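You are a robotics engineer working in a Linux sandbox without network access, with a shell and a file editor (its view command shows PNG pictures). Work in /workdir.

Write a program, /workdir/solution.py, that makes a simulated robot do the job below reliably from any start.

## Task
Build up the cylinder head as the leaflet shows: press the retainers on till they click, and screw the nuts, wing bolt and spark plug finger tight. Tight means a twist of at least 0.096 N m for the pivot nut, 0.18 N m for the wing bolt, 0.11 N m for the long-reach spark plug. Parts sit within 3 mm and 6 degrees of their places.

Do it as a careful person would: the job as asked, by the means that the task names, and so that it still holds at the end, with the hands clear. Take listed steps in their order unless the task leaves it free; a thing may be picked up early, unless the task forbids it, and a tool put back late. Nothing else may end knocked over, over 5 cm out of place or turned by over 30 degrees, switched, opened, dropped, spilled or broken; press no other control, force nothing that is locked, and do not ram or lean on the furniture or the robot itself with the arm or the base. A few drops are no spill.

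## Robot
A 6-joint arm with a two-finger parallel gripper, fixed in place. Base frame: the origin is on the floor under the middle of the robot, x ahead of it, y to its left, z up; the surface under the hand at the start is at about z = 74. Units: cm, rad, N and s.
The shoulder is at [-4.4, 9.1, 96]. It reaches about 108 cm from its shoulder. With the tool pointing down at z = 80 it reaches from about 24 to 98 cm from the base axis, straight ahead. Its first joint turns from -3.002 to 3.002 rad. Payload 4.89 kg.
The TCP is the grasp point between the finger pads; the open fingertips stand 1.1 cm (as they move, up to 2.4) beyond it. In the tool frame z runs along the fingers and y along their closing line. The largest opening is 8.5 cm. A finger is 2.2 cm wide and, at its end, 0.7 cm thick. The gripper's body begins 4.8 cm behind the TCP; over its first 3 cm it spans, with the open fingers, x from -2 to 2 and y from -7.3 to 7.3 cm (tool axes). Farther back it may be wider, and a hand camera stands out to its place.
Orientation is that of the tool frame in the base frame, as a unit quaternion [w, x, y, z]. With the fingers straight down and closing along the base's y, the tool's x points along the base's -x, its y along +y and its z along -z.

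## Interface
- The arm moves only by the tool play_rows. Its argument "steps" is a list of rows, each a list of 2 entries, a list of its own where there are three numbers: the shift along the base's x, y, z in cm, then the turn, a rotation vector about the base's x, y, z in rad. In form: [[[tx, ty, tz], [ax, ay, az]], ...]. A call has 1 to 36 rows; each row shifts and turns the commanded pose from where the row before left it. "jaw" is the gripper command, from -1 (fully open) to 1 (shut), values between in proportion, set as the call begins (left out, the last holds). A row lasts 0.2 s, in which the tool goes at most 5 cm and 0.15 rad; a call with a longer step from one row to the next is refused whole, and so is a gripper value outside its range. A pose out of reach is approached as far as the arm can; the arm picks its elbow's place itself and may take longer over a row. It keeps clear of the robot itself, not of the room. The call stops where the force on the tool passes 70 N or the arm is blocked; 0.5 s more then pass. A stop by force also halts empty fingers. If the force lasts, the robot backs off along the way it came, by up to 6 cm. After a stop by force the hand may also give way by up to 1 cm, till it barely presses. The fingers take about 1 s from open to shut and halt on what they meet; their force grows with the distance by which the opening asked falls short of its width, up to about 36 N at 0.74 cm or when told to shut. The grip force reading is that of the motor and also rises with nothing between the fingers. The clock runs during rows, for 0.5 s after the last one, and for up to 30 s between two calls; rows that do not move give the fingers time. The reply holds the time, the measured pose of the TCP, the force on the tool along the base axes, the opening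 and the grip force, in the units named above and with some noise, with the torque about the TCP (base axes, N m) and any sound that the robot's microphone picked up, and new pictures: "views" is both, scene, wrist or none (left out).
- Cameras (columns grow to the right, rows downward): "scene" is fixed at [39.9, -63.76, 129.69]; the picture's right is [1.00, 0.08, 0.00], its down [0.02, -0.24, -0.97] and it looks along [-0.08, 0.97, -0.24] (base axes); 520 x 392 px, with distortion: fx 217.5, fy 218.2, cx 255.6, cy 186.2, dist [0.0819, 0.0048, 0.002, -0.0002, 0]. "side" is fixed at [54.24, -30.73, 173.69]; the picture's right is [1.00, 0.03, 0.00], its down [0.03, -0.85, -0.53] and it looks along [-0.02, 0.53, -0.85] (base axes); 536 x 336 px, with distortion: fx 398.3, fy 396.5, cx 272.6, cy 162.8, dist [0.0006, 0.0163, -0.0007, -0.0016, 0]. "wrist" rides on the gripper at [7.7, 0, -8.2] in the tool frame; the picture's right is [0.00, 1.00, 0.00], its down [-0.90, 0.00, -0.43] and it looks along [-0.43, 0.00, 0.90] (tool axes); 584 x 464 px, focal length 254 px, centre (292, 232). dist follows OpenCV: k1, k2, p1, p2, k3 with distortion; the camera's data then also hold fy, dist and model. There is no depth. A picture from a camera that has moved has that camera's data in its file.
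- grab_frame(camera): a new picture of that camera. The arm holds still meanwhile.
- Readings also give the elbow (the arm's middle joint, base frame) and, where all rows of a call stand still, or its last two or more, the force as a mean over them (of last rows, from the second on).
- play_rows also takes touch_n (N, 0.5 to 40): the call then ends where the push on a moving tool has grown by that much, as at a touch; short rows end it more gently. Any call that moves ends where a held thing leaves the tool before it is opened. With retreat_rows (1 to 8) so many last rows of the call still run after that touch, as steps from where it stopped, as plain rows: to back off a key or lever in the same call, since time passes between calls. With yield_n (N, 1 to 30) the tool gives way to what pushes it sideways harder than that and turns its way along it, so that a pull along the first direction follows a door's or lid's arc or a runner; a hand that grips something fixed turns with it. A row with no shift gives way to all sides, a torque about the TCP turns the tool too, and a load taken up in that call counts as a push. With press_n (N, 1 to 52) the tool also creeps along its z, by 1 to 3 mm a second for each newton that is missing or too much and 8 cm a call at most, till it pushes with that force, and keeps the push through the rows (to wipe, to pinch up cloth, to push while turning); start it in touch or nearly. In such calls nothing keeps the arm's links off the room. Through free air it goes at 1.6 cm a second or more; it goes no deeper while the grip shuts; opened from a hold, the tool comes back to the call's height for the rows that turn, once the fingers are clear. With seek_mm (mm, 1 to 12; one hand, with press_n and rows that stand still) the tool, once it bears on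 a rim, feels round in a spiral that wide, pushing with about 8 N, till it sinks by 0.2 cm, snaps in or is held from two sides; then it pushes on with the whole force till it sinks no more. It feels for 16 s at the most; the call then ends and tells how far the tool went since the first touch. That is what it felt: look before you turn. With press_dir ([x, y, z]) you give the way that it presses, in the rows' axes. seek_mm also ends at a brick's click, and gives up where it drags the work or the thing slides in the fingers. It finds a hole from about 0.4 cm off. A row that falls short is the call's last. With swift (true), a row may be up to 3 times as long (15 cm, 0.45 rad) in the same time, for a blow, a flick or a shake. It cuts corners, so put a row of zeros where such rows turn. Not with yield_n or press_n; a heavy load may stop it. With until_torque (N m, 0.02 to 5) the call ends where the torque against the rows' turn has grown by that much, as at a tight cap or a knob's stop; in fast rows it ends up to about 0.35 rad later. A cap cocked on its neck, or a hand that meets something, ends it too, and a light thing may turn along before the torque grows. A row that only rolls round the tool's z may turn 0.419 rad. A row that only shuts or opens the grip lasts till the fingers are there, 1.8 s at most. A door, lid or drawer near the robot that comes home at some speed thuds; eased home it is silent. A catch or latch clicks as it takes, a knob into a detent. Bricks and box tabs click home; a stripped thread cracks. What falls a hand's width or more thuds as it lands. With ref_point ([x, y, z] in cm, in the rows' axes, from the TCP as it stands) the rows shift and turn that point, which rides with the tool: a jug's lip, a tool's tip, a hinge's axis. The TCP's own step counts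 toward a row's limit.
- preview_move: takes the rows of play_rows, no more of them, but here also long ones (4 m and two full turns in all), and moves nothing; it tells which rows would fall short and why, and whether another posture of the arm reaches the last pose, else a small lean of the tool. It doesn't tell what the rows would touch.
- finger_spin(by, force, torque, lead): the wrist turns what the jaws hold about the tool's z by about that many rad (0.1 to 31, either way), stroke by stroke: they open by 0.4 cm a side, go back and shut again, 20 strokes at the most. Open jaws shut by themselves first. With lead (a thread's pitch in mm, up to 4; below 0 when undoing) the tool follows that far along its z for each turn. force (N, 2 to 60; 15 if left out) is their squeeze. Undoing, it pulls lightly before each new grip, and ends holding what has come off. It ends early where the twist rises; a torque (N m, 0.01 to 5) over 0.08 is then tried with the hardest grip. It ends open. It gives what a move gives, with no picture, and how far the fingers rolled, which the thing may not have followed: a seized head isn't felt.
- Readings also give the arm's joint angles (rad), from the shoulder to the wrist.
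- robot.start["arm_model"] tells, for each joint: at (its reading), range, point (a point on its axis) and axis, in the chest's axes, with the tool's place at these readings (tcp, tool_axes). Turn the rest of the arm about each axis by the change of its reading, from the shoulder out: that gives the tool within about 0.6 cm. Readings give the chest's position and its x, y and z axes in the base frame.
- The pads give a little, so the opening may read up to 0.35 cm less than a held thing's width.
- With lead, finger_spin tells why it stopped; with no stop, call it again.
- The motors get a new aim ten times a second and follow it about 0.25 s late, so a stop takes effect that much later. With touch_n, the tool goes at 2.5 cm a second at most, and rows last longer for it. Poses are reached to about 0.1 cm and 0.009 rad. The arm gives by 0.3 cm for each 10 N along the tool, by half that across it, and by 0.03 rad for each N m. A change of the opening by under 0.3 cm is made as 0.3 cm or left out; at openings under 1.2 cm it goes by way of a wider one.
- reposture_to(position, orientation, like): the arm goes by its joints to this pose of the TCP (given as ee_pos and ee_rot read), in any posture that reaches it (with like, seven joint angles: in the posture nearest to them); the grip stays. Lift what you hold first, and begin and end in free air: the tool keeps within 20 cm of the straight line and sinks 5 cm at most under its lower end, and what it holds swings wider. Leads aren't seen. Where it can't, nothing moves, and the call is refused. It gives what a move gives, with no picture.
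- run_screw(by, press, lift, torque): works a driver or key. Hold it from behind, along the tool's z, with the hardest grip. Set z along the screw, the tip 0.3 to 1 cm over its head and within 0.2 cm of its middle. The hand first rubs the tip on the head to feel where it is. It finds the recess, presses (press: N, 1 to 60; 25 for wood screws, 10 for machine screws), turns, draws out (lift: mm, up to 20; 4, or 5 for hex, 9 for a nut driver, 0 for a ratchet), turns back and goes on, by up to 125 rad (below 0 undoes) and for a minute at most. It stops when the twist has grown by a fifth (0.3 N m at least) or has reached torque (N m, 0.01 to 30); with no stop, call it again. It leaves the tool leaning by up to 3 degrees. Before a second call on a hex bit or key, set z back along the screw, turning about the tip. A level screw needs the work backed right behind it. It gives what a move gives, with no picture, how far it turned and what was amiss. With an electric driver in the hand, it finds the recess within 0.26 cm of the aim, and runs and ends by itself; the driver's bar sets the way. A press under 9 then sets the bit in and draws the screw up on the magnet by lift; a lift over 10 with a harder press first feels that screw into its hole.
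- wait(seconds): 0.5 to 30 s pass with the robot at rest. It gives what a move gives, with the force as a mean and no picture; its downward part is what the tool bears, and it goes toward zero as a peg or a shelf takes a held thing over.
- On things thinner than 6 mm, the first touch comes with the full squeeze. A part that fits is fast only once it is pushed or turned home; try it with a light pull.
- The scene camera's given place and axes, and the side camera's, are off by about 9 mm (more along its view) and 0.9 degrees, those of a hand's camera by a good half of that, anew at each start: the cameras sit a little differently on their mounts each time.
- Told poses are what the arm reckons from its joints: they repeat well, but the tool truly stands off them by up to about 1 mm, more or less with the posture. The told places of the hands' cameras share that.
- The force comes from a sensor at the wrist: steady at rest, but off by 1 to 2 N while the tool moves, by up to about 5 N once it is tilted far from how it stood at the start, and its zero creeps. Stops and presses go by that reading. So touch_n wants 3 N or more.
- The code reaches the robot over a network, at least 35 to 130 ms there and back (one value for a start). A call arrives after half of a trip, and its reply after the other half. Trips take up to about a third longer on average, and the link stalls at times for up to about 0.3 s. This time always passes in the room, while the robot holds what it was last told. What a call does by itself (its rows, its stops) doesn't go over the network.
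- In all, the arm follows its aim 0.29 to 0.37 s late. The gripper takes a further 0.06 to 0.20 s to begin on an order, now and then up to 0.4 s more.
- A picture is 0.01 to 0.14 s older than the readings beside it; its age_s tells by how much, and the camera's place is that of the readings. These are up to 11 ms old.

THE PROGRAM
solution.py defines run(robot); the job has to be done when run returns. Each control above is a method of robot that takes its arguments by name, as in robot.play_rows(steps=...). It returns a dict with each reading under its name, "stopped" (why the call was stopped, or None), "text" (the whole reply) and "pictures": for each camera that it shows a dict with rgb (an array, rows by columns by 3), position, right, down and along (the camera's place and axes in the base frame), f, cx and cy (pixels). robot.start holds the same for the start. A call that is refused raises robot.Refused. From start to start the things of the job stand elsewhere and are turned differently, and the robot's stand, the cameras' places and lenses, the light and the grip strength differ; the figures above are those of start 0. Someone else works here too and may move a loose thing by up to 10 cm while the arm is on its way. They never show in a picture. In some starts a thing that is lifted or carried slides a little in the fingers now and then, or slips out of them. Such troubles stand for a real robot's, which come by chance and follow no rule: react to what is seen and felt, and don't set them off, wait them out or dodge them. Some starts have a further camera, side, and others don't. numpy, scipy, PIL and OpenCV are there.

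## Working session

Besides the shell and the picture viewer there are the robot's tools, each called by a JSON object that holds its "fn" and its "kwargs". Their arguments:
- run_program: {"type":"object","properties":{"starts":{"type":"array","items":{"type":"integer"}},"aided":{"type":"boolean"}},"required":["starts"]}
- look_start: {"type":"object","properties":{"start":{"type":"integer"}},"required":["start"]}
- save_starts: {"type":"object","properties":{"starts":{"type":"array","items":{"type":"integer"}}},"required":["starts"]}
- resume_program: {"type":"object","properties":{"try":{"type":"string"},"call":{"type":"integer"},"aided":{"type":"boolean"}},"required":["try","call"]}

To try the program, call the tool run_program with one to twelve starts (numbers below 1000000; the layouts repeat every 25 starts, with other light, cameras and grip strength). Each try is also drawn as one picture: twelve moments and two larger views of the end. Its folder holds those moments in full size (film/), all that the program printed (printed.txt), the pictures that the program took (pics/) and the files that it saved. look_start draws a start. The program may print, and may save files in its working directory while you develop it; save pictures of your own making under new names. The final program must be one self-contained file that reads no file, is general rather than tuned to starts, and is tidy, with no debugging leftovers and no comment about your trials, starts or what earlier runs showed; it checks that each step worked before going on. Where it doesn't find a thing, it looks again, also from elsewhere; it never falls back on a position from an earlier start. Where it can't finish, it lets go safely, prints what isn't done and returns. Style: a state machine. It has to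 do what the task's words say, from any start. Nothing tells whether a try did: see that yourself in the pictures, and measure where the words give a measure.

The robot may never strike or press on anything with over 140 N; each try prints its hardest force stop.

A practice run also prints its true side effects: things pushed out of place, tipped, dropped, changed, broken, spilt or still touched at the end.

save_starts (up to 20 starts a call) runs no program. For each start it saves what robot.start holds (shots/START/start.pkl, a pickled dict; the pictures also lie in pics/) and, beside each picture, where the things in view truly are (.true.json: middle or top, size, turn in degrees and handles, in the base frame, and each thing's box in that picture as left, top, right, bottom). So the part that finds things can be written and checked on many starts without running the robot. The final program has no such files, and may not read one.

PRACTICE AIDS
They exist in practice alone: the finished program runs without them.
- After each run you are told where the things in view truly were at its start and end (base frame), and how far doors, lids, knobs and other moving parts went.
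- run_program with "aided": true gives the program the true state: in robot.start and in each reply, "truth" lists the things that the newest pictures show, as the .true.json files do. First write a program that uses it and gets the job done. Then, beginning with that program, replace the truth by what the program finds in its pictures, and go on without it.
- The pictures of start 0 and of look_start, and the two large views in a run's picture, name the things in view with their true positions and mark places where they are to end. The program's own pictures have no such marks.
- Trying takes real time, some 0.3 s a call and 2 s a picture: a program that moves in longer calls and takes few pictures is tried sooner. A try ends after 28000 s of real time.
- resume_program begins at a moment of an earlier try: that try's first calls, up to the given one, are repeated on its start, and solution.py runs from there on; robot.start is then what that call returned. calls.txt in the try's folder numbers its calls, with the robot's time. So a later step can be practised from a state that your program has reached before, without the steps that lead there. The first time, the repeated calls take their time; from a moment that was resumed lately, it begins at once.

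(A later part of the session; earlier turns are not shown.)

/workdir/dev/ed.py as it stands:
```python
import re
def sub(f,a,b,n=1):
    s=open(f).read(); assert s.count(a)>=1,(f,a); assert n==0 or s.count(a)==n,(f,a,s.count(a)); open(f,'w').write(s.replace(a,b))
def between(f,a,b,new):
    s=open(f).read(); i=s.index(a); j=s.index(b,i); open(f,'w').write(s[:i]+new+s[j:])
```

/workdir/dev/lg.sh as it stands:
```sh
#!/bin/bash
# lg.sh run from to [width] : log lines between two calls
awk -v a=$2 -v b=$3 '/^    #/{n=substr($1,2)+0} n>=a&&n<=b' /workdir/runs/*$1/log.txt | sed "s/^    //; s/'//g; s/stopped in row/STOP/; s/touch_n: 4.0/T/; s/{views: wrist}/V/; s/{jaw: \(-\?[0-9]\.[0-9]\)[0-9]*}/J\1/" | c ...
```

View /tmp/a.png

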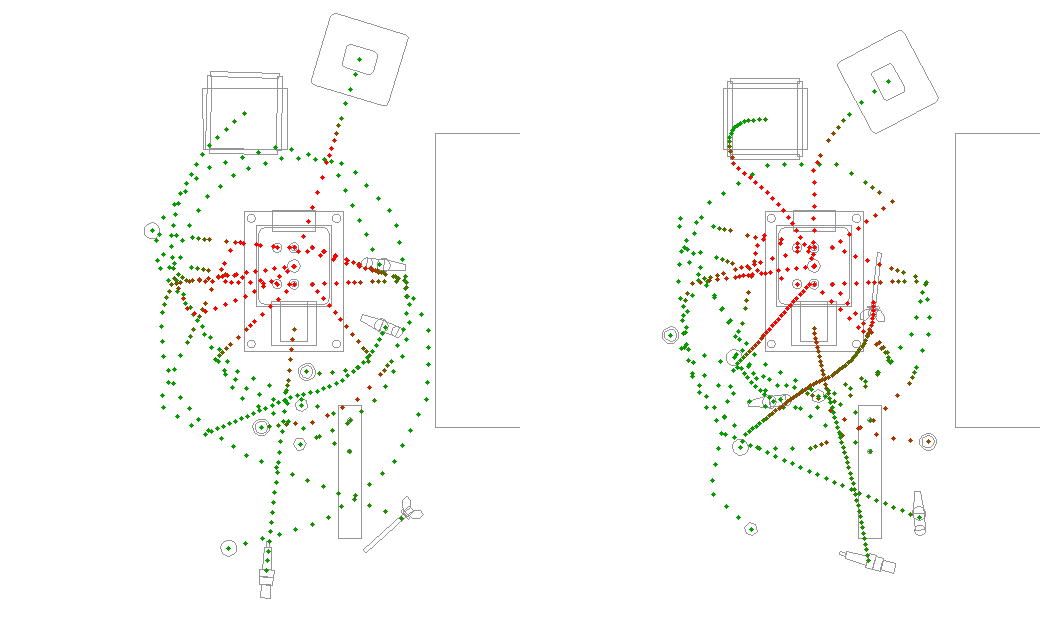

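{"fn": "run_program", "kwargs": {"starts": [302,306,307,311,312,315,316,317,318,319,320,321], "aided": true}}

```text
start 302: the program ran to its end; ended at 1737 s after 757 calls; force stops 0; side effects: none; picture: runs/033_start302/film.png
truly, at the start (base frame, cm): green valve spring middle [79.4, -42.8, 75.2], turned 48.0 degrees; push rod middle [69.0, -27.0, 79.2], turned -90.0 degrees; rocker arm middle [45.3, -17.0, 74.7], turned 118.0 degrees; green valve spring middle [73.1, -4.9, 75.2], turned -130.0 degrees; push rod middle [69.0, -31.5, 79.2], turned -90.0 degrees; rocker arm middle [61.2, -24.1, 74.7], turned 93.0 degrees; cork cover gasket middle [54.0, 16.0, 75.5], turned -90.0 degrees; red rocker cover middle [76.7, 23.7, 78.0], turned 103.0 degrees; spring retainer middle [53.5, -22.0, 74.5], turned 133.0 degrees; pivot nut middle [51.0, -31.7, 74.6], turned -88.0 degrees; spring retainer middle [58.0, -38.1, 74.5], turned -149.0 degrees; pivot nut middle [36.8, -19.2, 74.6], turned 73.0 degrees; wing bolt middle [58.0, -59.2, 74.7], turned -139.0 degrees; long-reach spark plug middle [46.1, -45.9, 75.0], turned -77.0 degrees
truly, at the end (base frame, cm): green valve spring middle [63.5, -2.4, 85.2], turned 92.0 degrees; push rod middle [58.7, -7.5, 82.7], turned -60.0 degrees; rocker arm middle [60.9, -2.3, 88.3], turned -91.0 degrees; green valve spring middle [63.6, -7.6, 85.2], turned -160.0 degrees; push rod middle [58.5, -2.4, 82.7], turned -60.0 degrees; rocker arm middle [61.0, -7.6, 88.3], turned -90.0 degrees; cork cover gasket middle [61.0, -5.0, 84.1], turned -90.0 degrees; red rocker cover middle [61.0, -4.9, 88.3], turned 90.0 degrees; spring retainer middle [63.6, -7.6, 86.7], turned 148.0 degrees; pivot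 nut middle [61.0, -2.4, 89.6], turned -45.0 degrees; spring retainer middle [63.6, -2.4, 86.7], turned -134.0 degrees; pivot nut middle [61.0, -7.6, 89.6], turned 135.0 degrees; wing bolt middle [61.0, -5.0, 89.6], turned 22.0 degrees; long-reach spark plug middle [61.0, -14.0, 84.6], turned 121.0 degrees; cylinder head leaflet middle [88.5, -10.0, 87.3], turned -85.0 degrees
left 0 calls 757 cpu 60 | #63 fetch(spring): fingers did not close on valve spring | #67 search spring | rod/seat 11 calls

start 306: the program ran to its end; ended at 1748 s after 708 calls; force stops 0; side effects: none; picture: runs/033_start306/film.png
truly, at the start (base frame, cm): green valve spring middle [72.3, 23.7, 75.2], turned -1.0 degrees; push rod middle [75.0, 36.8, 79.2], turned -45.0 degrees; rocker arm middle [45.7, 37.5, 74.7], turned 4.0 degrees; green valve spring middle [83.1, 13.6, 75.2], turned -58.0 degrees; push rod middle [78.1, 33.6, 79.2], turned -45.0 degrees; rocker arm middle [96.1, 26.7, 74.7], turned 164.0 degrees; cork cover gasket middle [33.9, 56.6, 75.5], turned -45.0 degrees; red rocker cover middle [48.8, 65.3, 78.0], turned -151.0 degrees; spring retainer middle [71.8, 49.7, 74.5], turned -34.0 degrees; pivot nut middle [64.9, 35.9, 74.6], turned 39.0 degrees; spring retainer middle [89.3, 37.2, 74.5], turned -104.0 degrees; pivot nut middle [66.5, 3.7, 74.6], turned -130.0 degrees; wing bolt middle [63.4, 26.6, 74.7], turned -63.0 degrees; long-reach spark plug middle [63.2, 11.2, 75.0], turned 128.0 degrees
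truly, at the end (base frame, cm): green valve spring middle [57.4, 46.7, 85.2], turned 14.0 degrees; push rod middle [53.9, 43.2, 82.7], turned -30.0 degrees; rocker arm middle [55.5, 44.8, 88.3], turned -45.0 degrees; green valve spring middle [53.7, 50.3, 85.2], turned 167.0 degrees; push rod middle [50.2, 46.8, 82.7], turned -31.0 degrees; rocker arm middle [51.9, 48.5, 88.3], turned -44.0 degrees; cork cover gasket middle [53.7, 46.7, 84.1], turned -45.0 degrees; red rocker cover middle [53.7, 46.7, 88.3], turned 135.0 degrees; spring retainer middle [57.4, 46.7, 86.7], turned -48.0 degrees; pivot nut middle [55.6, 44.8, 89.6], turned -60.0 degrees; spring retainer middle [53.7, 50.3, 86.7], turned -104.0 degrees; pivot nut middle [51.9, 48.5, 89.6], turned -120.0 degrees; wing bolt middle [53.7, 46.7, 89.6], turned 57.0 degrees; long-reach spark plug middle [60.1, 40.3, 84.6], turned 166.0 degrees; cylinder head leaflet middle [75.4, 65.4, 87.3], turned -44.0 degrees
left 0 calls 708 cpu 58 | #89 heard: thud | #89 put(spring): part slipped out of fingers | #90 search spring | rod/seat 11 calls

start 307: the program ran to its end; ended at 1064 s after 450 calls; force stops 0; side effects: none; picture: runs/033_start307/film.png
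truly, at the start (base frame, cm): green valve spring middle [60.2, 37.8, 75.2], turned -6.0 degrees; push rod middle [75.0, 43.8, 79.2], turned -45.0 degrees; rocker arm middle [60.8, 63.6, 74.7], turned 72.0 degrees; green valve spring middle [64.7, 42.4, 75.2], turned -140.0 degrees; push rod middle [78.1, 40.7, 79.2], turned -45.0 degrees; rocker arm middle [72.5, 27.8, 74.7], turned -108.0 degrees; cork cover gasket middle [33.8, 63.9, 75.5], turned -41.0 degrees; red rocker cover middle [47.6, 71.6, 78.0], turned 169.0 degrees; spring retainer middle [45.3, 45.5, 74.5], turned 33.0 degrees; pivot nut middle [76.9, 54.7, 74.6], turned 174.0 degrees; spring retainer middle [70.5, 53.7, 74.5], turned -131.0 degrees; pivot nut middle [50.8, 41.2, 74.6], turned -9.0 degrees; wing bolt middle [53.7, 19.7, 74.7], turned -136.0 degrees; long-reach spark plug middle [55.9, 25.8, 75.0], turned 59.0 degrees
truly, at the end (base frame, cm): green valve spring middle [53.7, 57.5, 85.2], turned 24.0 degrees; push rod middle [53.9, 50.2, 82.7], turned -29.0 degrees; rocker arm middle [55.5, 51.9, 88.3], turned -46.0 degrees; green valve spring middle [57.4, 53.8, 85.2], turned -95.0 degrees; push rod middle [50.2, 53.9, 82.7], turned -31.0 degrees; rocker arm middle [51.8, 55.6, 88.3], turned -45.0 degrees; cork cover gasket middle [30.7, 63.2, 75.3], turned -49.0 degrees; red rocker cover middle [47.6, 71.7, 78.0], turned 170.0 degrees; spring retainer middle [57.4, 53.7, 86.7], turned 18.0 degrees; pivot nut middle [41.3, 61.5, 74.9], turned -112.0 degrees; spring retainer middle [53.7, 57.4, 86.7], turned -116.0 degrees; pivot nut middle [55.6, 51.9, 89.6], turned 0.0 degrees; wing bolt middle [53.7, 19.7, 74.7], turned -136.0 degrees; long-reach spark plug middle [55.9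, 25.8, 75.0], turned 59.0 degrees; cylinder head leaflet middle [76.3, 73.4, 87.3], turned -45.0 degrees
Not done, as the pivot nut cannot be taken where it is: pivot nut, cover gasket, rocker cover, wing bolt, spark plug
left 5 calls 450 cpu 56 | retainer/seat 12 calls | rod/seat 11 calls | #377 heard: thud | #393 search nut | #403 fetch(nut): pivot nut cannot be taken where it is | #407 fetch(nut): pivot nut cannot be taken where it is | #411 fetch(nut): pivot nut cannot be taken where it is | #415 fetch(nut): pivot nut cannot be taken where it is | #419 fetch(nut): pivot nut cannot be taken where it is | #423 fetch(nut): pivot nut cannot be taken where it i

start 311: the program ran to its end; ended at 1588 s after 656 calls; force stops 0; side effects: none; picture: runs/033_start311/film.png
truly, at the start (base frame, cm): green valve spring middle [57.1, -38.2, 75.2], turned -125.0 degrees; push rod middle [69.0, -32.0, 79.2], turned -90.0 degrees; rocker arm middle [81.7, -49.0, 74.7], turned -121.0 degrees; green valve spring middle [35.6, -43.3, 75.2], turned 38.0 degrees; push rod middle [69.0, -36.5, 79.2], turned -90.0 degrees; rocker arm middle [75.3, -17.4, 74.7], turned -60.0 degrees; cork cover gasket middle [54.0, 11.0, 75.5], turned -90.0 degrees; red rocker cover middle [70.0, 5.5, 78.0], turned 60.0 degrees; spring retainer middle [83.2, -37.3, 74.5], turned -128.0 degrees; pivot nut middle [55.1, -27.5, 74.6], turned 1.0 degrees; spring retainer middle [74.4, -30.4, 74.5], turned 41.0 degrees; pivot nut middle [68.0, -24.9, 74.6], turned -72.0 degrees; wing bolt middle [60.6, -59.7, 74.7], turned 151.0 degrees; long-reach spark plug middle [43.8, -27.2, 75.0], turned 24.0 degrees
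truly, at the end (base frame, cm): green valve spring middle [63.6, -12.6, 85.2], turned -110.0 degrees; push rod middle [58.6, -12.6, 82.7], turned -61.0 degrees; rocker arm middle [61.0, -7.4, 88.3], turned -90.0 degrees; green valve spring middle [63.6, -7.4, 85.2], turned 114.0 degrees; push rod middle [58.7, -7.3, 82.7], turned -61.0 degrees; rocker arm middle [61.0, -12.6, 88.3], turned -90.0 degrees; cork cover gasket middle [60.9, -10.0, 84.1], turned 90.0 degrees; red rocker cover middle [61.0, -10.0, 88.3], turned 90.0 degrees; spring retainer middle [63.6, -7.4, 86.7], turned 171.0 degrees; pivot nut middle [61.0, -7.4, 89.6], turned 15.0 degrees; spring retainer middle [63.6, -12.6, 86.7], turned 42.0 degrees; pivot nut middle [61.0, -12.6, 89.6], turned -60.0 degrees; wing bolt middle [61.0, -10.0, 89.6], turned 10.0 degrees; long-reach spark plug middle [61.0, -19.0, 84.6], turned 121.0 degrees; cylinder head leaflet middle [90.9, -12.0, 87.3], turned -90.0 degrees
left 0 calls 656 cpu 57 |

start 312: the program ran to its end; ended at 1729 s after 775 calls; force stops 0; side effects: none; picture: runs/033_start312/film.png
truly, at the start (base frame, cm): green valve spring middle [70.6, 49.1, 75.2], turned 11.0 degrees; push rod middle [75.0, 36.8, 79.2], turned -45.0 degrees; rocker arm middle [82.2, 23.6, 74.7], turned 71.0 degrees; green valve spring middle [46.6, 39.3, 75.2], turned 139.0 degrees; push rod middle [78.1, 33.6, 79.2], turned -45.0 degrees; rocker arm middle [82.0, 12.1, 74.7], turned -3.0 degrees; cork cover gasket middle [34.2, 56.8, 75.5], turned -47.0 degrees; red rocker cover middle [38.4, 72.4, 78.0], turned 146.0 degrees; spring retainer middle [63.6, 53.5, 74.5], turned 115.0 degrees; pivot nut middle [77.5, 39.1, 74.6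], turned -28.0 degrees; spring retainer middle [74.9, 5.2, 74.5], turned 16.0 degrees; pivot nut middle [85.5, 4.8, 74.6], turned 139.0 degrees; wing bolt middle [52.1, 24.0, 74.7], turned 90.0 degrees; long-reach spark plug middle [72.1, 23.6, 75.0], turned 14.0 degrees
truly, at the end (base frame, cm): green valve spring middle [53.7, 50.4, 85.2], turned 25.0 degrees; push rod middle [53.9, 43.2, 82.7], turned -30.0 degrees; rocker arm middle [55.6, 44.9, 88.3], turned -45.0 degrees; green valve spring middle [57.4, 46.6, 85.2], turned 124.0 degrees; push rod middle [50.2, 46.8, 82.7], turned -15.0 degrees; rocker arm middle [51.9, 48.4, 88.3], turned -46.0 degrees; cork cover gasket middle [53.7, 46.7, 84.1], turned -45.0 degrees; red rocker cover middle [53.8, 46.7, 88.3], turned 135.0 degrees; spring retainer middle [57.4, 46.7, 86.7], turned -125.0 degrees; pivot nut middle [55.6, 44.8, 89.6], turned 0.0 degrees; spring retainer middle [53.7, 50.3, 86.7], turned 30.0 degrees; pivot nut middle [51.9, 48.5, 89.6], turned -180.0 degrees; wing bolt middle [53.7, 46.7, 89.6], turned 57.0 degrees; long-reach spark plug middle [60.1, 40.3, 84.6], turned 165.0 degrees; cylinder head leaflet middle [76.3, 66.4, 87.3], turned -45.0 degrees
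left 0 calls 775 cpu 57 | #140 fetch(retainer): fingers did not close on spring retainer | #144 search retainer | retainer/seat 12 calls | rod/seat 11 calls

start 315: the program ran to its end; ended at 1699 s after 745 calls; force stops 0; side effects: none; picture: runs/033_start315/film.png
truly, at the start (base frame, cm): green valve spring middle [73.6, -3.2, 75.2], turned 50.0 degrees; push rod middle [69.0, -32.0, 79.2], turned -90.0 degrees; rocker arm middle [50.9, -16.8, 74.7], turned -139.0 degrees; green valve spring middle [42.4, -7.0, 75.2], turned -125.0 degrees; push rod middle [69.0, -36.5, 79.2], turned -90.0 degrees; rocker arm middle [55.1, -43.5, 74.7], turned -43.0 degrees; cork cover gasket middle [54.0, 11.0, 75.5], turned -90.0 degrees; red rocker cover middle [70.4, 9.5, 78.0], turned -146.0 degrees; spring retainer middle [73.4, -11.3, 74.5], turned 62.0 degrees; pivot nut middle [62.9, -50.6, 74.6], turned -153.0 degrees; spring retainer middle [77.0, -48.4, 74.5], turned -159.0 degrees; pivot nut middle [63.3, -25.6, 74.6], turned -125.0 degrees; wing bolt middle [49.4, -52.4, 74.7], turned 52.0 degrees; long-reach spark plug middle [41.7, -42.1, 75.0], turned 52.0 degrees; cylinder head leaflet middle [90.9, -12.0, 87.3], turned -90.0 degrees
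truly, at the end (base frame, cm): green valve spring middle [63.5, -12.6, 85.2], turned 51.0 degrees; push rod middle [58.6, -12.5, 82.7], turned -61.0 degrees; rocker arm middle [60.9, -12.6, 88.3], turned -94.0 degrees; green valve spring middle [63.6, -7.4, 85.2], turned -94.0 degrees; push rod middle [58.6, -7.3, 82.7], turned -58.0 degrees; rocker arm middle [61.0, -7.4, 88.3], turned -90.0 degrees; cork cover gasket middle [60.9, -9.9, 84.1], turned -90.0 degrees; red rocker cover middle [61.0, -10.1, 88.3], turned 90.0 degrees; spring retainer middle [63.6, -12.6, 86.7], turned -30.0 degrees; pivot nut middle [61.0, -7.4, 89.6], turned -105.0 degrees; spring retainer middle [63.6, -7.4, 86.7], turned -145.0 degrees; pivot nut middle [61.0, -12.6, 89.6], turned -31.0 degrees; wing bolt middle [61.0, -10.0, 89.6], turned 11.0 degrees; long-reach spark plug middle [61.0, -19.0, 84.6], turned 119.0 degrees; cylinder head leaflet middle [90.9, -12.0, 87.3], turned -90.0 degrees
left 0 calls 745 cpu 57 | retainer/seat 16 calls

start 316: the program ran to its end; ended at 1737 s after 759 calls; force stops 0; side effects: none; picture: runs/033_start316/film.png
truly, at the start (base frame, cm): green valve spring middle [74.0, 22.4, 75.2], turned 6.0 degrees; push rod middle [71.4, 33.2, 79.2], turned -45.0 degrees; rocker arm middle [72.0, 2.1, 74.7], turned 115.0 degrees; green valve spring middle [64.1, 42.1, 75.2], turned -117.0 degrees; push rod middle [74.6, 30.1, 79.2], turned -45.0 degrees; rocker arm middle [35.4, 39.3, 74.7], turned -101.0 degrees; cork cover gasket middle [30.4, 53.0, 75.5], turned -45.0 degrees; red rocker cover middle [38.0, 71.8, 78.0], turned 4.0 degrees; spring retainer middle [76.3, 36.0, 74.5], turned 64.0 degrees; pivot nut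 middle [35.7, 22.4, 74.6], turned 2.0 degrees; spring retainer middle [64.4, 19.1, 74.5], turned 47.0 degrees; pivot nut middle [66.0, 32.3, 74.6], turned 87.0 degrees; wing bolt middle [48.9, 29.6, 74.7], turned 20.0 degrees; long-reach spark plug middle [76.1, 7.0, 75.0], turned -46.0 degrees
truly, at the end (base frame, cm): green valve spring middle [50.1, 46.9, 85.2], turned 52.0 degrees; push rod middle [50.3, 39.7, 82.7], turned -30.0 degrees; rocker arm middle [48.3, 45.0, 88.3], turned -44.0 degrees; green valve spring middle [53.9, 43.1, 85.2], turned -116.0 degrees; push rod middle [46.7, 43.3, 82.7], turned -15.0 degrees; rocker arm middle [52.0, 41.3, 88.3], turned -45.0 degrees; cork cover gasket middle [50.1, 43.1, 84.1], turned -45.0 degrees; red rocker cover middle [50.2, 43.1, 88.3], turned -45.0 degrees; spring retainer middle [53.9, 43.1, 86.7], turned -159.0 degrees; pivot nut middle [48.4, 45.0, 89.6], turned 0.0 degrees; spring retainer middle [50.2, 46.8, 86.7], turned 62.0 degrees; pivot nut middle [52.0, 41.3, 89.6], turned 60.0 degrees; wing bolt middle [50.2, 43.1, 89.6], turned 132.0 degrees; long-reach spark plug middle [56.6, 36.8, 84.6], turned 165.0 degrees; cylinder head leaflet middle [72.7, 62.8, 87.3], turned -45.0 degrees
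left 0 calls 759 cpu 57 | retainer/seat 52 calls | #164 put(retainer): spring retainer did not go into its place | retainer/seat 12 calls | retainer/seat 12 calls

start 317: the program ran to its end; ended at 1948 s after 842 calls; force stops 0; side effects: none; picture: runs/033_start317/film.png
truly, at the start (base frame, cm): green valve spring middle [52.3, 21.5, 75.2], turned 33.0 degrees; push rod middle [71.4, 40.3, 79.2], turned -45.0 degrees; rocker arm middle [46.4, 63.0, 74.7], turned -102.0 degrees; green valve spring middle [59.7, 29.1, 75.2], turned 81.0 degrees; push rod middle [74.6, 37.1, 79.2], turned -45.0 degrees; rocker arm middle [47.7, 26.2, 74.7], turned 132.0 degrees; cork cover gasket middle [30.9, 59.6, 75.5], turned -49.0 degrees; red rocker cover middle [49.0, 75.5, 78.0], turned -56.0 degrees; spring retainer middle [36.8, 18.7, 74.5], turned 16.0 degrees; pivot nut middle [63.4, 52.0, 74.6], turned 177.0 degrees; spring retainer middle [65.9, 36.6, 74.5], turned 68.0 degrees; pivot nut middle [42.7, 40.2, 74.6], turned 16.0 degrees; wing bolt middle [72.1, 21.7, 74.7], turned 70.0 degrees; long-reach spark plug middle [66.1, 40.5, 75.0], turned -131.0 degrees
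truly, at the end (base frame, cm): green valve spring middle [50.3, 53.9, 85.2], turned 79.0 degrees; push rod middle [50.3, 46.6, 82.7], turned -34.0 degrees; green valve spring middle [53.9, 50.2, 85.2], turned 80.0 degrees; push rod middle [46.7, 50.4, 82.7], turned -32.0 degrees; rocker arm middle [48.4, 52.0, 88.3], turned -45.0 degrees; cork cover gasket middle [50.1, 50.2, 84.1], turned -45.0 degrees; red rocker cover middle [50.2, 50.2, 88.3], turned -45.0 degrees; spring retainer middle [50.2, 53.9, 86.7], turned 33.0 degrees; pivot nut middle [48.4, 52.0, 89.6], turned -105.0 degrees; spring retainer middle [53.9, 50.2, 86.7], turned 37.0 degrees; pivot nut middle [52.0, 48.4, 89.6], turned 0.0 degrees; wing bolt middle [50.2, 50.2, 89.6], turned 54.0 degrees; long-reach spark plug middle [56.6, 43.8, 84.6], turned -137.0 degrees; cylinder head leaflet middle [78.8, 57.5, 87.3], turned -47.0 degrees
left 0 calls 842 cpu 62 | #175 fetch(rod): part slipped out of fingers | #176 search rod | rod/seat 50 calls | #245 put(rod): push rod did not go into its place | rod/seat 52 calls | #323 put(rod): push rod did not go into its place

start 318: the program ran to its end; ended at 1806 s after 796 calls; force stops 0; side effects: none; picture: runs/033_start318/film.png
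truly, at the start (base frame, cm): green valve spring middle [45.0, 40.2, 75.2], turned 149.0 degrees; push rod middle [75.0, 36.8, 79.2], turned -45.0 degrees; rocker arm middle [67.4, 54.0, 74.7], turned 9.0 degrees; green valve spring middle [41.7, 24.2, 75.2], turned 7.0 degrees; push rod middle [78.1, 33.6, 79.2], turned -45.0 degrees; rocker arm middle [76.9, 23.1, 74.7], turned 158.0 degrees; cork cover gasket middle [34.2, 57.0, 75.5], turned -46.0 degrees; red rocker cover middle [44.8, 68.0, 78.0], turned 132.0 degrees; spring retainer middle [94.2, 24.8, 74.5], turned 9.0 degrees; pivot nut middle [63.2, 29.7, 74.6], turned 49.0 degrees; spring retainer middle [43.7, 17.9, 74.5], turned -29.0 degrees; pivot nut middle [62.4, 21.6, 74.6], turned -125.0 degrees; wing bolt middle [80.8, 37.7, 74.7], turned -163.0 degrees; long-reach spark plug middle [73.1, 4.0, 75.0], turned 28.0 degrees
truly, at the end (base frame, cm): green valve spring middle [57.5, 46.7, 85.2], turned 137.0 degrees; push rod middle [53.8, 43.1, 82.7], turned -30.0 degrees; rocker arm middle [55.5, 44.8, 88.3], turned -45.0 degrees; green valve spring middle [53.7, 50.3, 85.2], turned 31.0 degrees; push rod middle [50.2, 46.8, 82.7], turned -15.0 degrees; rocker arm middle [51.9, 48.5, 88.3], turned -45.0 degrees; cork cover gasket middle [53.6, 46.7, 84.1], turned -45.0 degrees; red rocker cover middle [53.7, 46.6, 88.3], turned 135.0 degrees; spring retainer middle [53.7, 50.3, 86.7], turned 65.0 degrees; pivot nut middle [55.6, 44.8, 89.6], turned 60.0 degrees; spring retainer middle [57.4, 46.7, 86.7], turned -14.0 degrees; pivot nut middle [51.9, 48.5, 89.6], turned -120.0 degrees; wing bolt middle [53.7, 46.7, 89.6], turned 105.0 degrees; long-reach spark plug middle [60.1, 40.3,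 84.6], turned 44.0 degrees; cylinder head leaflet middle [72.8, 69.0, 87.3], turned -44.0 degrees
left 0 calls 796 cpu 60 | bolt/rack 28 calls | #693 put(plug): part slipped out of fingers | #694 search plug

start 319: the program ran to its end; ended at 686 s after 294 calls; force stops 0; side effects: none; picture: runs/033_start319/film.png
truly, at the start (base frame, cm): green valve spring middle [68.6, -0.1, 75.2], turned -51.0 degrees; push rod middle [82.0, 29.7, 79.2], turned -45.0 degrees; rocker arm middle [48.1, 33.0, 74.7], turned -29.0 degrees; green valve spring middle [95.7, 23.9, 75.2], turned -167.0 degrees; push rod middle [85.2, 26.5, 79.2], turned -45.0 degrees; rocker arm middle [76.4, 21.5, 74.7], turned -154.0 degrees; cork cover gasket middle [40.7, 50.4, 75.5], turned -42.0 degrees; red rocker cover middle [53.7, 60.3, 78.0], turned -115.0 degrees; spring retainer middle [82.8, 9.8, 74.5], turned 120.0 degrees; pivot nut middle [91.4, 29.2, 74.6], turned -15.0 degrees; spring retainer middle [81.0, 17.0, 74.5], turned -59.0 degrees; pivot nut middle [68.9, 52.1, 74.6], turned 24.0 degrees; wing bolt middle [58.5, 10.8, 74.7], turned 42.0 degrees; long-reach spark plug middle [88.8, 14.0, 75.0], turned -130.0 degrees
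truly, at the end (base frame, cm): green valve spring middle [60.8, 43.3, 85.2], turned 90.0 degrees; push rod middle [66.0, 23.8, 74.3], turned -67.0 degrees; rocker arm middle [48.1, 33.0, 74.7], turned -29.0 degrees; green valve spring middle [64.4, 39.6, 85.2], turned -108.0 degrees; push rod middle [85.2, 26.5, 79.2], turned -45.0 degrees; rocker arm middle [76.4, 21.5, 74.7], turned -154.0 degrees; cork cover gasket middle [40.7, 50.4, 75.5], turned -42.0 degrees; red rocker cover middle [53.7, 60.3, 78.0], turned -115.0 degrees; spring retainer middle [60.8, 43.3, 86.7], turned 149.0 degrees; pivot nut middle [91.4, 29.2, 74.6], turned -15.0 degrees; spring retainer middle [64.5, 39.6, 86.7], turned -42.0 degrees; pivot nut middle [68.9, 52.1, 74.6], turned 24.0 degrees; wing bolt middle [58.5, 10.8, 74.7], turned 42.0 degrees; long-reach spark plug middle [88.8, 14.0, 75.0], turned -130.0 degrees; cylinder head leaflet middle [83.6, 58.5, 87.3], turned -45.0 degrees
Not done, as the push rod cannot be taken where it is: push rod, push rod, rocker arm, rocker arm, pivot nut, pivot nut, cover gasket, rocker cover, wing bolt, spark plug
left 10 calls 294 cpu 49 | #106 put(spring): part slipped out of fingers | #107 search spring | #149 fetch(retainer): part slipped out of fingers | #150 search retainer | retainer/seat 12 calls | #240 put(rod): part slipped out of fingers | #241 search rod | #251 fetch(rod): push rod cannot be taken where it is | #255 fetch(rod): push rod cannot be taken where it is | #259 fetch(rod): push rod cannot be taken where it is | #263 fetch(rod): pus

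start 320: the program ran to its end; ended at 2046 s after 946 calls; force stops 0; side effects: none; picture: runs/033_start320/film.png
truly, at the start (base frame, cm): green valve spring middle [55.5, -32.5, 75.2], turned -176.0 degrees; push rod middle [69.0, -17.0, 79.2], turned -90.0 degrees; rocker arm middle [75.5, -3.1, 74.7], turned 46.0 degrees; green valve spring middle [76.9, -14.3, 75.2], turned 91.0 degrees; push rod middle [69.0, -21.5, 79.2], turned -90.0 degrees; rocker arm middle [52.0, -11.9, 74.7], turned -142.0 degrees; cork cover gasket middle [53.9, 26.1, 75.5], turned -90.0 degrees; red rocker cover middle [73.0, 19.1, 78.0], turned 177.0 degrees; spring retainer middle [40.4, -15.1, 74.5], turned -142.0 degrees; pivot nut middle [71.7, -10.1, 74.6], turned 120.0 degrees; spring retainer middle [48.7, 3.4, 74.5], turned 180.0 degrees; pivot nut middle [64.7, -19.5, 74.6], turned -132.0 degrees; wing bolt middle [42.3, -22.1, 74.7], turned 89.0 degrees; long-reach spark plug middle [55.7, -25.2, 75.0], turned 174.0 degrees
truly, at the end (base frame, cm): green valve spring middle [63.6, 7.6, 85.2], turned -117.0 degrees; push rod middle [58.7, 2.4, 82.7], turned -75.0 degrees; rocker arm middle [61.0, 2.4, 88.3], turned -90.0 degrees; green valve spring middle [63.6, 2.4, 85.2], turned 91.0 degrees; push rod middle [58.5, 7.6, 82.7], turned -79.0 degrees; rocker arm middle [61.0, 7.6, 88.3], turned -89.0 degrees; cork cover gasket middle [61.0, 5.0, 84.1], turned -90.0 degrees; red rocker cover middle [61.1, 4.9, 88.3], turned 90.0 degrees; spring retainer middle [63.6, 7.6, 86.7], turned -110.0 degrees; pivot nut middle [61.0, 2.4, 89.6], turned 76.0 degrees; spring retainer middle [63.6, 2.4, 86.7], turned 165.0 degrees; pivot nut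 middle [61.0, 7.6, 89.6], turned -150.0 degrees; wing bolt middle [61.0, 5.0, 89.6], turned 8.0 degrees; long-reach spark plug middle [61.0, -4.0, 84.6], turned 119.0 degrees; cylinder head leaflet middle [90.9, 3.0, 87.3], turned -90.0 degrees
left 0 calls 946 cpu 58 | retainer/seat 53 calls | #165 put(retainer): spring retainer did not go into its place | retainer/seat 12 calls | rod/seat 43 calls | #308 put(rod): push rod did not go into its place | rod/seat 40 calls | #350 put(rod): push rod did not go into its place | plug/seat 53 calls | #865 put(plug): spark plug did not go into its place

start 321: the program ran to its end; ended at 1723 s after 763 calls; force stops 0; side effects: none; picture: runs/033_start321/film.png
truly, at the start (base frame, cm): green valve spring middle [71.0, 23.2, 75.2], turned -28.0 degrees; push rod middle [71.4, 33.2, 79.2], turned -45.0 degrees; rocker arm middle [61.8, 30.0, 74.7], turned -122.0 degrees; green valve spring middle [62.8, 10.7, 75.2], turned 59.0 degrees; push rod middle [74.6, 30.1, 79.2], turned -45.0 degrees; rocker arm middle [75.2, 13.7, 74.7], turned 72.0 degrees; cork cover gasket middle [31.4, 52.8, 75.5], turned -44.0 degrees; red rocker cover middle [47.0, 70.9, 78.0], turned -169.0 degrees; spring retainer middle [68.1, 36.1, 74.5], turned -105.0 degrees; pivot nut middle [94.0, 28.7, 74.6], turned -90.0 degrees; spring retainer middle [69.0, 4.7, 74.5], turned -174.0 degrees; pivot nut middle [56.7, 24.2, 74.6], turned -105.0 degrees; wing bolt middle [47.7, 18.0, 74.7], turned -74.0 degrees; long-reach spark plug middle [54.3, 27.3, 75.0], turned 89.0 degrees
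truly, at the end (base frame, cm): green valve spring middle [53.9, 43.1, 85.2], turned 17.0 degrees; push rod middle [50.4, 39.6, 82.7], turned -30.0 degrees; rocker arm middle [52.0, 41.2, 88.3], turned -44.0 degrees; green valve spring middle [50.2, 46.7, 85.2], turned 103.0 degrees; push rod middle [46.7, 43.3, 82.7], turned -15.0 degrees; rocker arm middle [48.4, 44.9, 88.3], turned -44.0 degrees; cork cover gasket middle [50.1, 43.1, 84.1], turned -45.0 degrees; red rocker cover middle [50.1, 43.1, 88.3], turned 135.0 degrees; spring retainer middle [53.9, 43.1, 86.7], turned -43.0 degrees; pivot nut middle [48.4, 45.0, 89.6], turned 0.0 degrees; spring retainer middle [50.2, 46.8, 86.7], turned -147.0 degrees; pivot nut middle [52.0, 41.3, 89.6], turned 180.0 degrees; wing bolt middle [50.2, 43.1, 89.6], turned 109.0 degrees; long-reach spark plug middle [56.6, 36.8, 84.6], turned 121.0 degrees; cylinder head leaflet middle [73.1, 51.4, 87.3], turned -46.0 degrees
left 0 calls 763 cpu 61 | retainer/seat 12 calls
```

```bash
cd /workdir; cp solution.py dev/sol_033.py
dev/lg.sh 033_start307 366 392 140; grep -E "CONF|STOCK" runs/033_start307/log.txt | tail -4 | cut -c1-200; echo; dev/lg.sh 033_start319 236 252 160
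```

```text
#366 t906 n1 V p(51.85,55.69,94.18) w1.67 f(-0.07,-0.19,-0.07) tq-0.01 r-0.09  
HAND nut change(-0.08,0.02,-0.07) rot(0.01,0.00,0.01) prior-err (0.07,0.03,0.15) tilt 0/0 err (-0.00,0.05,0.08) tilt 0/0
#367 t908 n3 {T} p(51.92,55.60,93.24) w1.67 f(-0.30,0.30,-0.30) tq-0.02 r-0.10  
#368 t909 n3 {T} p(51.75,55.57,92.79) w1.67 f(0.00,0.50,0.20) tq-0.03 r-0.09  
#369 t911 n11 {T} p(51.88,55.58,92.26) w1.67 f(0.50,0.50,0.10) tq-0.02 r-0.09 STOP 7: the force on the tool chang 
INS nut seat calls 4 d(0.05,0.00,0.08)
== fasten #369 nut cpu 45
#370 t912 n1  p(51.78,55.58,92.50) w1.67 f(1.70,-0.72,-0.62) tq-0.03 r-0.09  
#371 t913 n1  p(51.80,55.53,92.49) w1.67 f(0.48,0.47,0.59) tq-0.02 r-0.09  
#372 t914 n1  p(51.80,55.53,92.49) w1.67 f(0.55,0.38,0.69) tq-0.02 r-0.09  
#373 t915 n1  p(51.81,55.53,92.49) w1.67 f(0.66,0.24,0.61) tq-0.03 r-0.09  
#374 t916 n1 J1.0 p(51.81,55.53,92.49) w1.67 f(0.71,0.14,0.63) tq-0.03 r-0.09  
#375 t916 n1  p(51.81,55.53,92.49) w1.67 f(0.74,0.15,0.61) tq-0.02 r-0.09  
#376 t919 n10 {until_torque: 0.06} p(51.86,55.60,92.48) w1.67 f(1.40,3.00,1.60) tq-0.02 r2.70  
#377 t920 n1 J0.3 p(51.79,55.52,92.39) w2.81 f(0.49,0.99,0.42) tq-0.02 r2.70  [heard: thud]
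NOTE heard: thud
#378 t924 n14  p(51.82,55.59,92.40) w2.81 f(-0.20,-0.10,-0.70) tq-0.02 r-2.54  
#379 t925 n1  p(51.77,55.58,91.85) w2.81 f(-0.10,-0.20,-0.10) tq-0.02 r-2.54  
#380 t926 n1 J1.0 p(51.79,55.59,91.84) w0.76 f(0.13,-0.07,-0.30) tq-0.05 r-2.54  
#381 t927 n1  p(51.79,55.59,91.84) w0.76 f(0.22,0.09,-0.16) tq0.04 r-2.54  
#382 t928 n18 {until_torque: 0.06} p(51.78,55.60,91.85) w0.76 f(0.00,-0.20,0.10) tq-0.37 r-2.52 STOP 2: the torque grew by the amou 
#383 t929 n1  p(51.78,55.60,91.85) w0.72 f(0.20,-0.30,0.10) tq0.19 r-2.47  
#384 t930 n1  p(51.78,55.61,91.85) w0.72 f(0.00,-0.10,-0.10) tq0.25 r-2.44  
#385 t931 n1  p(51.77,55.61,91.85) w0.72 f(0.20,-0.10,-0.10) tq0.29 r-2.40  
#386 t932 n1 J0.3 p(51.77,55.61,91.85) w2.81 f(0.10,-0.10,-0.07) tq-0.03 r-2.40  
#387 t934 n8  p(51.73,55.61,97.85) w2.81 f(-0.30,-0.10,-0.70) tq-0.04 r-2.40  
== check #387 nut cpu 45
#388 t936 n7 J-1.0 p(51.89,55.62,100.07) w8.51 f(-0.30,0.10,-0.10) tq-0.03 r-2.01  
#389 t937 n1 V p(51.89,55.61,100.07) w8.51 f(-0.17,-0.07,-0.03) tq-0.03 r-2.01  
#390 t943 n25 J-1.0 p(51.87,55.63,100.07) w8.51 f(0.10,-0.30,-0.20) tq-0.03 r-0.00  
#391 t944 n1 V p(51.86,55.63,100.07) w8.51 f(0.02,-0.28,-0.13) tq-0.02 r-0.00  
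#392 t950 n25 J-1.0 p(51.88,55.63,100.04) w8.51 f(-0.40,-0.40,-0.40) tq-0.02 r2.01  
CONF nut True like 0.78 moved(0.02,0.02,0.01) err (-0.14,0.08,0.14) tilt 92/90
CONF nut True like 0.75 moved(-0.02,0.01,0.02) err (-0.16,0.09,0.16) tilt 92/90
CONF nut True like 0.76 moved(-0.01,-0.01,0.01) err (-0.16,0.07,0.16) tilt 92/90
CONF nut True like 0.77 moved(0.01,0.02,0.00) err (-0.15,0.09,0.17) tilt 91/90

#236 t579 n7 {T} p(81.97,29.66,85.10) w2.18 f(0.30,-0.40,1.20) tq0.00 r-0.05  
#237 t580 n1 J1.0 p(82.08,29.64,85.09) w0.59 f(0.30,-0.24,0.60) tq0.00 r-0.06  
#238 t581 n1  p(82.08,29.64,85.10) w0.59 f(0.30,-0.21,0.46) tq-0.01 r-0.06  
#239 t583 n8 {touch_n: 15} p(82.02,29.62,89.01) w0.59 f(0.50,0.40,-0.20) tq-0.02 r-0.06  
== put #239 rod cpu 41
#240 t586 n31  p(65.81,23.83,89.53) w0.00 f(0.50,-0.40,0.70) tq0.01 r-0.20 STOP 10: the held thing left the to 
NOTE put(rod): the part slipped out of the fingers
== recover #240 rod cpu 42
#241 t588 n3  p(65.76,23.85,92.56) w0.00 f(0.40,0.30,0.30) tq-0.01 r-0.19  
== search #241 rod cpu 42
NOTE search rod
#242 t590 n7 J-1.0 p(63.62,22.40,95.78) w8.51 f(0.50,-0.20,0.50) tq-0.01 r0.15  
#243 t590 n1 V p(63.61,22.41,95.78) w8.51 f(0.71,-0.21,0.49) tq-0.02 r0.15  
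#244 t595 n19 J-1.0 p(64.26,21.58,95.80) w8.51 f(0.20,-0.30,0.60) tq-0.01 r-1.43  
#245 t596 n1 V p(64.26,21.59,95.80) w8.51 f(0.37,-0.12,0.73) tq-0.01 r-1.43  
#246 t599 n11 J-1.0 p(68.12,24.30,95.73) w8.51 f(0.50,-0.10,0.40) tq-0.01 r-2.19  
#247 t600 n1 V p(68.12,24.30,95.73) w8.51 f(0.44,-0.23,0.50) tq-0.01 r-2.19  
#248 t607 n35 J-1.0 p(66.27,26.17,95.83) w8.51 f(0.50,-0.60,0.10) tq-0.01 r0.99  
#249 t608 n1 V p(66.27,26.16,95.83) w8.51 f(0.31,-0.30,0.22) tq-0.02 r0.99  
STOCK rod 0.68 (65.91,23.86,74.30) MISSING []
== choose #249 rod cpu 43
== look #249 rod cpu 43
#250 t613 n16 J-1.0 p(73.16,26.53,85.59) w8.51 f(0.90,-0.50,0.30) tq0.00 r-0.15  
#251 t614 n1 V p(73.16,26.54,85.60) w8.51 f(0.69,-0.12,0.06) tq-0.01 r-0.15  
CONF rod True like 0.80 moved(0.06,-0.09,-0.00) err (-0.04,-0.03,-0.00) tilt 90/90
== fetch #251 rod cpu 43
NOTE fetch(rod): the push rod cannot be taken where it is
== recover #251 rod cpu 43
#252 t615 n1 J-1.0 p(73.15,26.54,85.60) w8.51 f(0.67,-0.11,0.04) tq0.00 r-0.15  
```

```bash
cd /workdir; for k in retainer rod plug bolt nut; do grep -hE "^(HAND|INS) $k" runs/033*/log.txt | paste - - | sed 's/HAND //; s/ tilt [0-9]*\/[0-9]*//; s/INS [a-z]* //' | awk -v k=$k '{c=0; for(i=1;i<=NF;i++) if($i=="calls") c=$(i+1); if (c>5 || k=="retainer") print}' | cut -c1-175; done
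```

```text
retainer change(0.01,-0.00,0.06) rot(-0.00,0.04,0.00) prior-err (0.08,0.02,-0.04) err (0.09,0.02,0.03) tilt 0/0	seat calls 4 d(0.02,-0.03,0.06)
retainer change(-0.01,-0.00,0.05) rot(-0.00,0.03,0.00) prior-err (-0.02,-0.02,-0.01) err (-0.03,-0.03,0.04) tilt 0/0	seat calls 4 d(-0.01,0.00,0.05)
retainer change(-0.03,0.00,0.04) rot(0.00,0.09,-0.00) prior-err (-0.01,0.03,0.01) err (-0.04,0.04,0.06) tilt 0/0	seat calls 4 d(0.05,-0.01,0.02)
retainer change(-0.03,0.00,0.03) rot(0.01,0.08,-0.00) prior-err (-0.03,0.00,0.02) err (-0.06,0.01,0.06) tilt 0/0	seat calls 4 d(0.04,0.04,0.01)
retainer change(-0.03,0.02,0.03) rot(-0.00,0.06,-0.00) prior-err (-0.04,-0.01,-0.05) err (-0.06,0.01,-0.02) tilt 0/1	seat calls 4 d(0.01,0.02,0.04)
retainer change(-0.18,0.03,0.15) rot(-0.00,1.37,0.00) prior-err (-0.02,0.01,0.01) err (-0.21,0.04,0.16) tilt 2/0	seat calls 12 d(0.11,0.11,-0.08)
retainer change(-0.04,0.00,-0.00) rot(-0.01,0.00,-0.00) prior-err (0.10,0.05,-0.02) err (0.07,0.05,-0.02) tilt 0/0	seat calls 4 d(-0.00,0.04,0.08)
retainer change(-0.03,0.00,0.03) rot(-0.00,0.09,0.00) prior-err (-0.01,0.14,-0.07) err (-0.04,0.15,-0.04) tilt 1/1	seat calls 4 d(0.02,-0.02,0.08)
retainer change(-0.04,0.00,0.00) rot(-0.01,0.03,0.00) prior-err (0.08,0.05,0.04) err (0.04,0.05,0.04) tilt 0/0	seat calls 4 d(0.02,0.00,0.08)
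retainer change(-0.17,0.02,0.19) rot(-0.00,1.18,-0.00) prior-err (0.02,-0.04,0.02) err (-0.16,-0.02,0.20) tilt 1/1	seat calls 12 d(0.15,0.06,-0.08)
retainer change(-0.04,-0.00,0.02) rot(0.00,0.07,-0.00) prior-err (0.07,-0.01,0.02) err (0.03,-0.01,0.03) tilt 0/1	seat calls 16 d(0.03,0.06,0.08)
retainer change(-0.03,-0.01,0.02) rot(-0.00,0.09,0.00) prior-err (0.05,-0.03,0.10) err (0.02,-0.05,0.13) tilt 0/1	seat calls 4 d(0.01,0.02,0.05)
retainer change(0.04,-0.00,0.08) rot(0.00,0.09,0.00) prior-err (-0.06,-0.05,-0.01) err (-0.03,-0.06,0.08) tilt 0/1	seat calls 52 d(0.44,0.28,2.19)
retainer change(-0.09,-0.00,0.15) rot(-0.00,0.84,0.00) prior-err (0.02,-0.03,0.09) err (-0.08,-0.03,0.24) tilt 1/0	seat calls 12 d(0.17,0.09,-0.14)
retainer change(-0.19,0.00,0.19) rot(0.00,0.72,-0.00) prior-err (0.10,-0.02,0.04) err (-0.10,-0.02,0.23) tilt 1/0	seat calls 12 d(0.14,0.07,-0.10)
retainer change(0.00,-0.00,0.05) rot(0.00,0.04,0.00) prior-err (0.04,0.08,-0.02) err (0.04,0.08,0.03) tilt 0/1	seat calls 4 d(-0.02,0.04,0.08)
retainer change(-0.00,-0.00,0.06) rot(0.00,0.07,-0.00) prior-err (-0.00,0.10,-0.05) err (-0.00,0.10,0.01) tilt 0/0	seat calls 4 d(-0.01,0.01,0.20)
retainer change(-0.04,0.00,0.02) rot(-0.00,0.05,-0.00) prior-err (0.03,-0.06,0.02) err (-0.01,-0.06,0.04) tilt 0/0	seat calls 4 d(-0.01,-0.01,0.07)
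retainer change(-0.04,0.00,0.03) rot(0.00,0.10,-0.00) prior-err (0.04,0.04,-0.05) err (-0.00,0.04,-0.02) tilt 1/1	table calls 4 d(-0.02,0.01,-0.40)
retainer change(-0.05,0.00,0.01) rot(-0.00,0.05,-0.00) prior-err (-0.03,0.00,-0.03) err (-0.08,0.01,-0.03) tilt 0/1	seat calls 4 d(0.03,0.04,0.07)
retainer change(-0.16,-0.01,0.17) rot(-0.00,1.21,0.00) prior-err (0.03,0.00,0.05) err (-0.14,-0.01,0.22) tilt 1/1	seat calls 12 d(0.15,0.03,-0.06)
retainer change(-0.04,-0.01,0.04) rot(-0.01,0.09,-0.00) prior-err (0.04,-0.06,0.04) err (-0.00,-0.07,0.08) tilt 1/1	seat calls 4 d(0.01,-0.02,0.04)
retainer change(-0.04,-0.00,0.01) rot(0.00,0.07,0.00) prior-err (0.05,-0.04,0.17) err (0.01,-0.05,0.18) tilt 0/0	seat calls 53 d(0.45,-0.15,2.22)
retainer change(-0.12,-0.02,0.14) rot(0.00,0.61,0.00) prior-err (0.05,-0.04,0.16) err (-0.07,-0.05,0.30) tilt 1/0	seat calls 12 d(0.15,-0.05,-0.15)
retainer change(-0.04,-0.00,0.01) rot(-0.00,0.03,0.00) prior-err (0.05,-0.05,0.10) err (0.02,-0.05,0.10) tilt 0/0	seat calls 4 d(0.03,0.02,0.08)
retainer change(-0.07,-0.01,0.00) rot(0.01,0.09,0.00) prior-err (0.07,0.10,-0.03) err (0.01,0.09,-0.03) tilt 0/1	table calls 4 d(-0.02,0.01,-0.39)
retainer change(-0.04,-0.00,0.02) rot(0.01,0.10,0.00) prior-err (0.00,-0.06,0.02) err (-0.04,-0.07,0.05) tilt 0/0	seat calls 4 d(0.03,0.05,0.00)
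retainer change(-0.13,-0.02,0.20) rot(0.01,1.12,0.00) prior-err (-0.02,-0.06,-0.02) err (-0.16,-0.08,0.17) tilt 1/0	seat calls 12 d(0.15,0.13,-0.11)
rod change(-0.08,-0.03,-0.21) rot(0.12,1.04,-0.00) prior-err (0.00,-0.03,0.10) err (-0.18,-0.04,-0.11) tilt 1/1	seat calls 11 d(0.21,0.05,0.19)
rod change(-0.07,0.03,-0.25) rot(-0.16,0.93,0.00) prior-err (0.08,-0.02,0.08) err (-0.08,-0.01,-0.17) tilt 1/1	seat calls 11 d(0.13,0.14,0.22)
rod change(-0.09,0.07,-0.26) rot(-0.23,0.97,0.00) prior-err (0.03,0.03,0.01) err (-0.15,0.07,-0.24) tilt 1/1	seat calls 11 d(0.18,0.23,0.26)
rod change(-0.00,0.04,-0.43) rot(-0.15,1.99,0.00) prior-err (0.02,0.01,0.14) err (-0.16,0.04,-0.29) tilt 2/0	seat calls 11 d(0.07,0.18,0.41)
rod change(0.73,-0.04,-0.33) rot(0.16,5.22,-0.01) prior-err (0.13,0.09,-0.02) err (0.39,0.07,-0.32) tilt 6/0	seat calls 50 d(0.45,0.39,5.75)
rod change(0.78,-0.03,-0.40) rot(0.16,5.43,-0.01) prior-err (0.10,0.11,0.03) err (0.39,0.09,-0.34) tilt 5/1	seat calls 52 d(0.38,0.33,7.69)
rod change(0.52,-0.04,-0.03) rot(0.15,2.78,-0.00) prior-err (0.09,0.01,0.23) err (0.36,-0.02,0.20) tilt 3/1	seat calls 9 d(-0.17,0.00,-0.04)
rod change(0.00,0.01,0.01) rot(0.00,0.02,-0.00) prior-err (0.05,-0.04,-0.98) err (0.06,-0.04,-0.98) tilt 0/1	seat calls 43 d(0.17,-0.17,3.91)
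rod change(0.54,0.06,-0.03) rot(-0.26,2.73,0.01) prior-err (-0.04,-0.10,-1.02) err (0.25,-0.07,-1.04) tilt 3/2	seat calls 40 d(0.26,-0.07,5.30)
rod change(0.66,0.02,0.11) rot(-0.11,2.42,0.01) prior-err (-0.11,-0.04,-0.95) err (0.34,-0.03,-0.82) tilt 2/3	seat calls 8 d(-0.23,0.03,0.96)
plug change(-0.13,-0.02,0.07) rot(0.08,1.00,-0.09) prior-err (0.08,0.03,0.00) err (-0.09,0.02,0.13) tilt 1/0	seat calls 53 d(0.38,0.18,2.28)
bolt change(-0.22,-0.03,0.24) rot(0.10,-1.68,-0.10) prior-err (0.07,0.01,-0.01) err (-0.05,-0.01,0.13) tilt 2/1	rack calls 28 d(0.34,0.08,-0.14)
nut change(0.24,-0.02,0.38) rot(-0.00,0.92,-0.02) prior-err (0.09,0.04,-0.65) err (0.32,0.02,-0.27) tilt 1/2	seat calls 8 d(-0.16,0.13,0.46)
```

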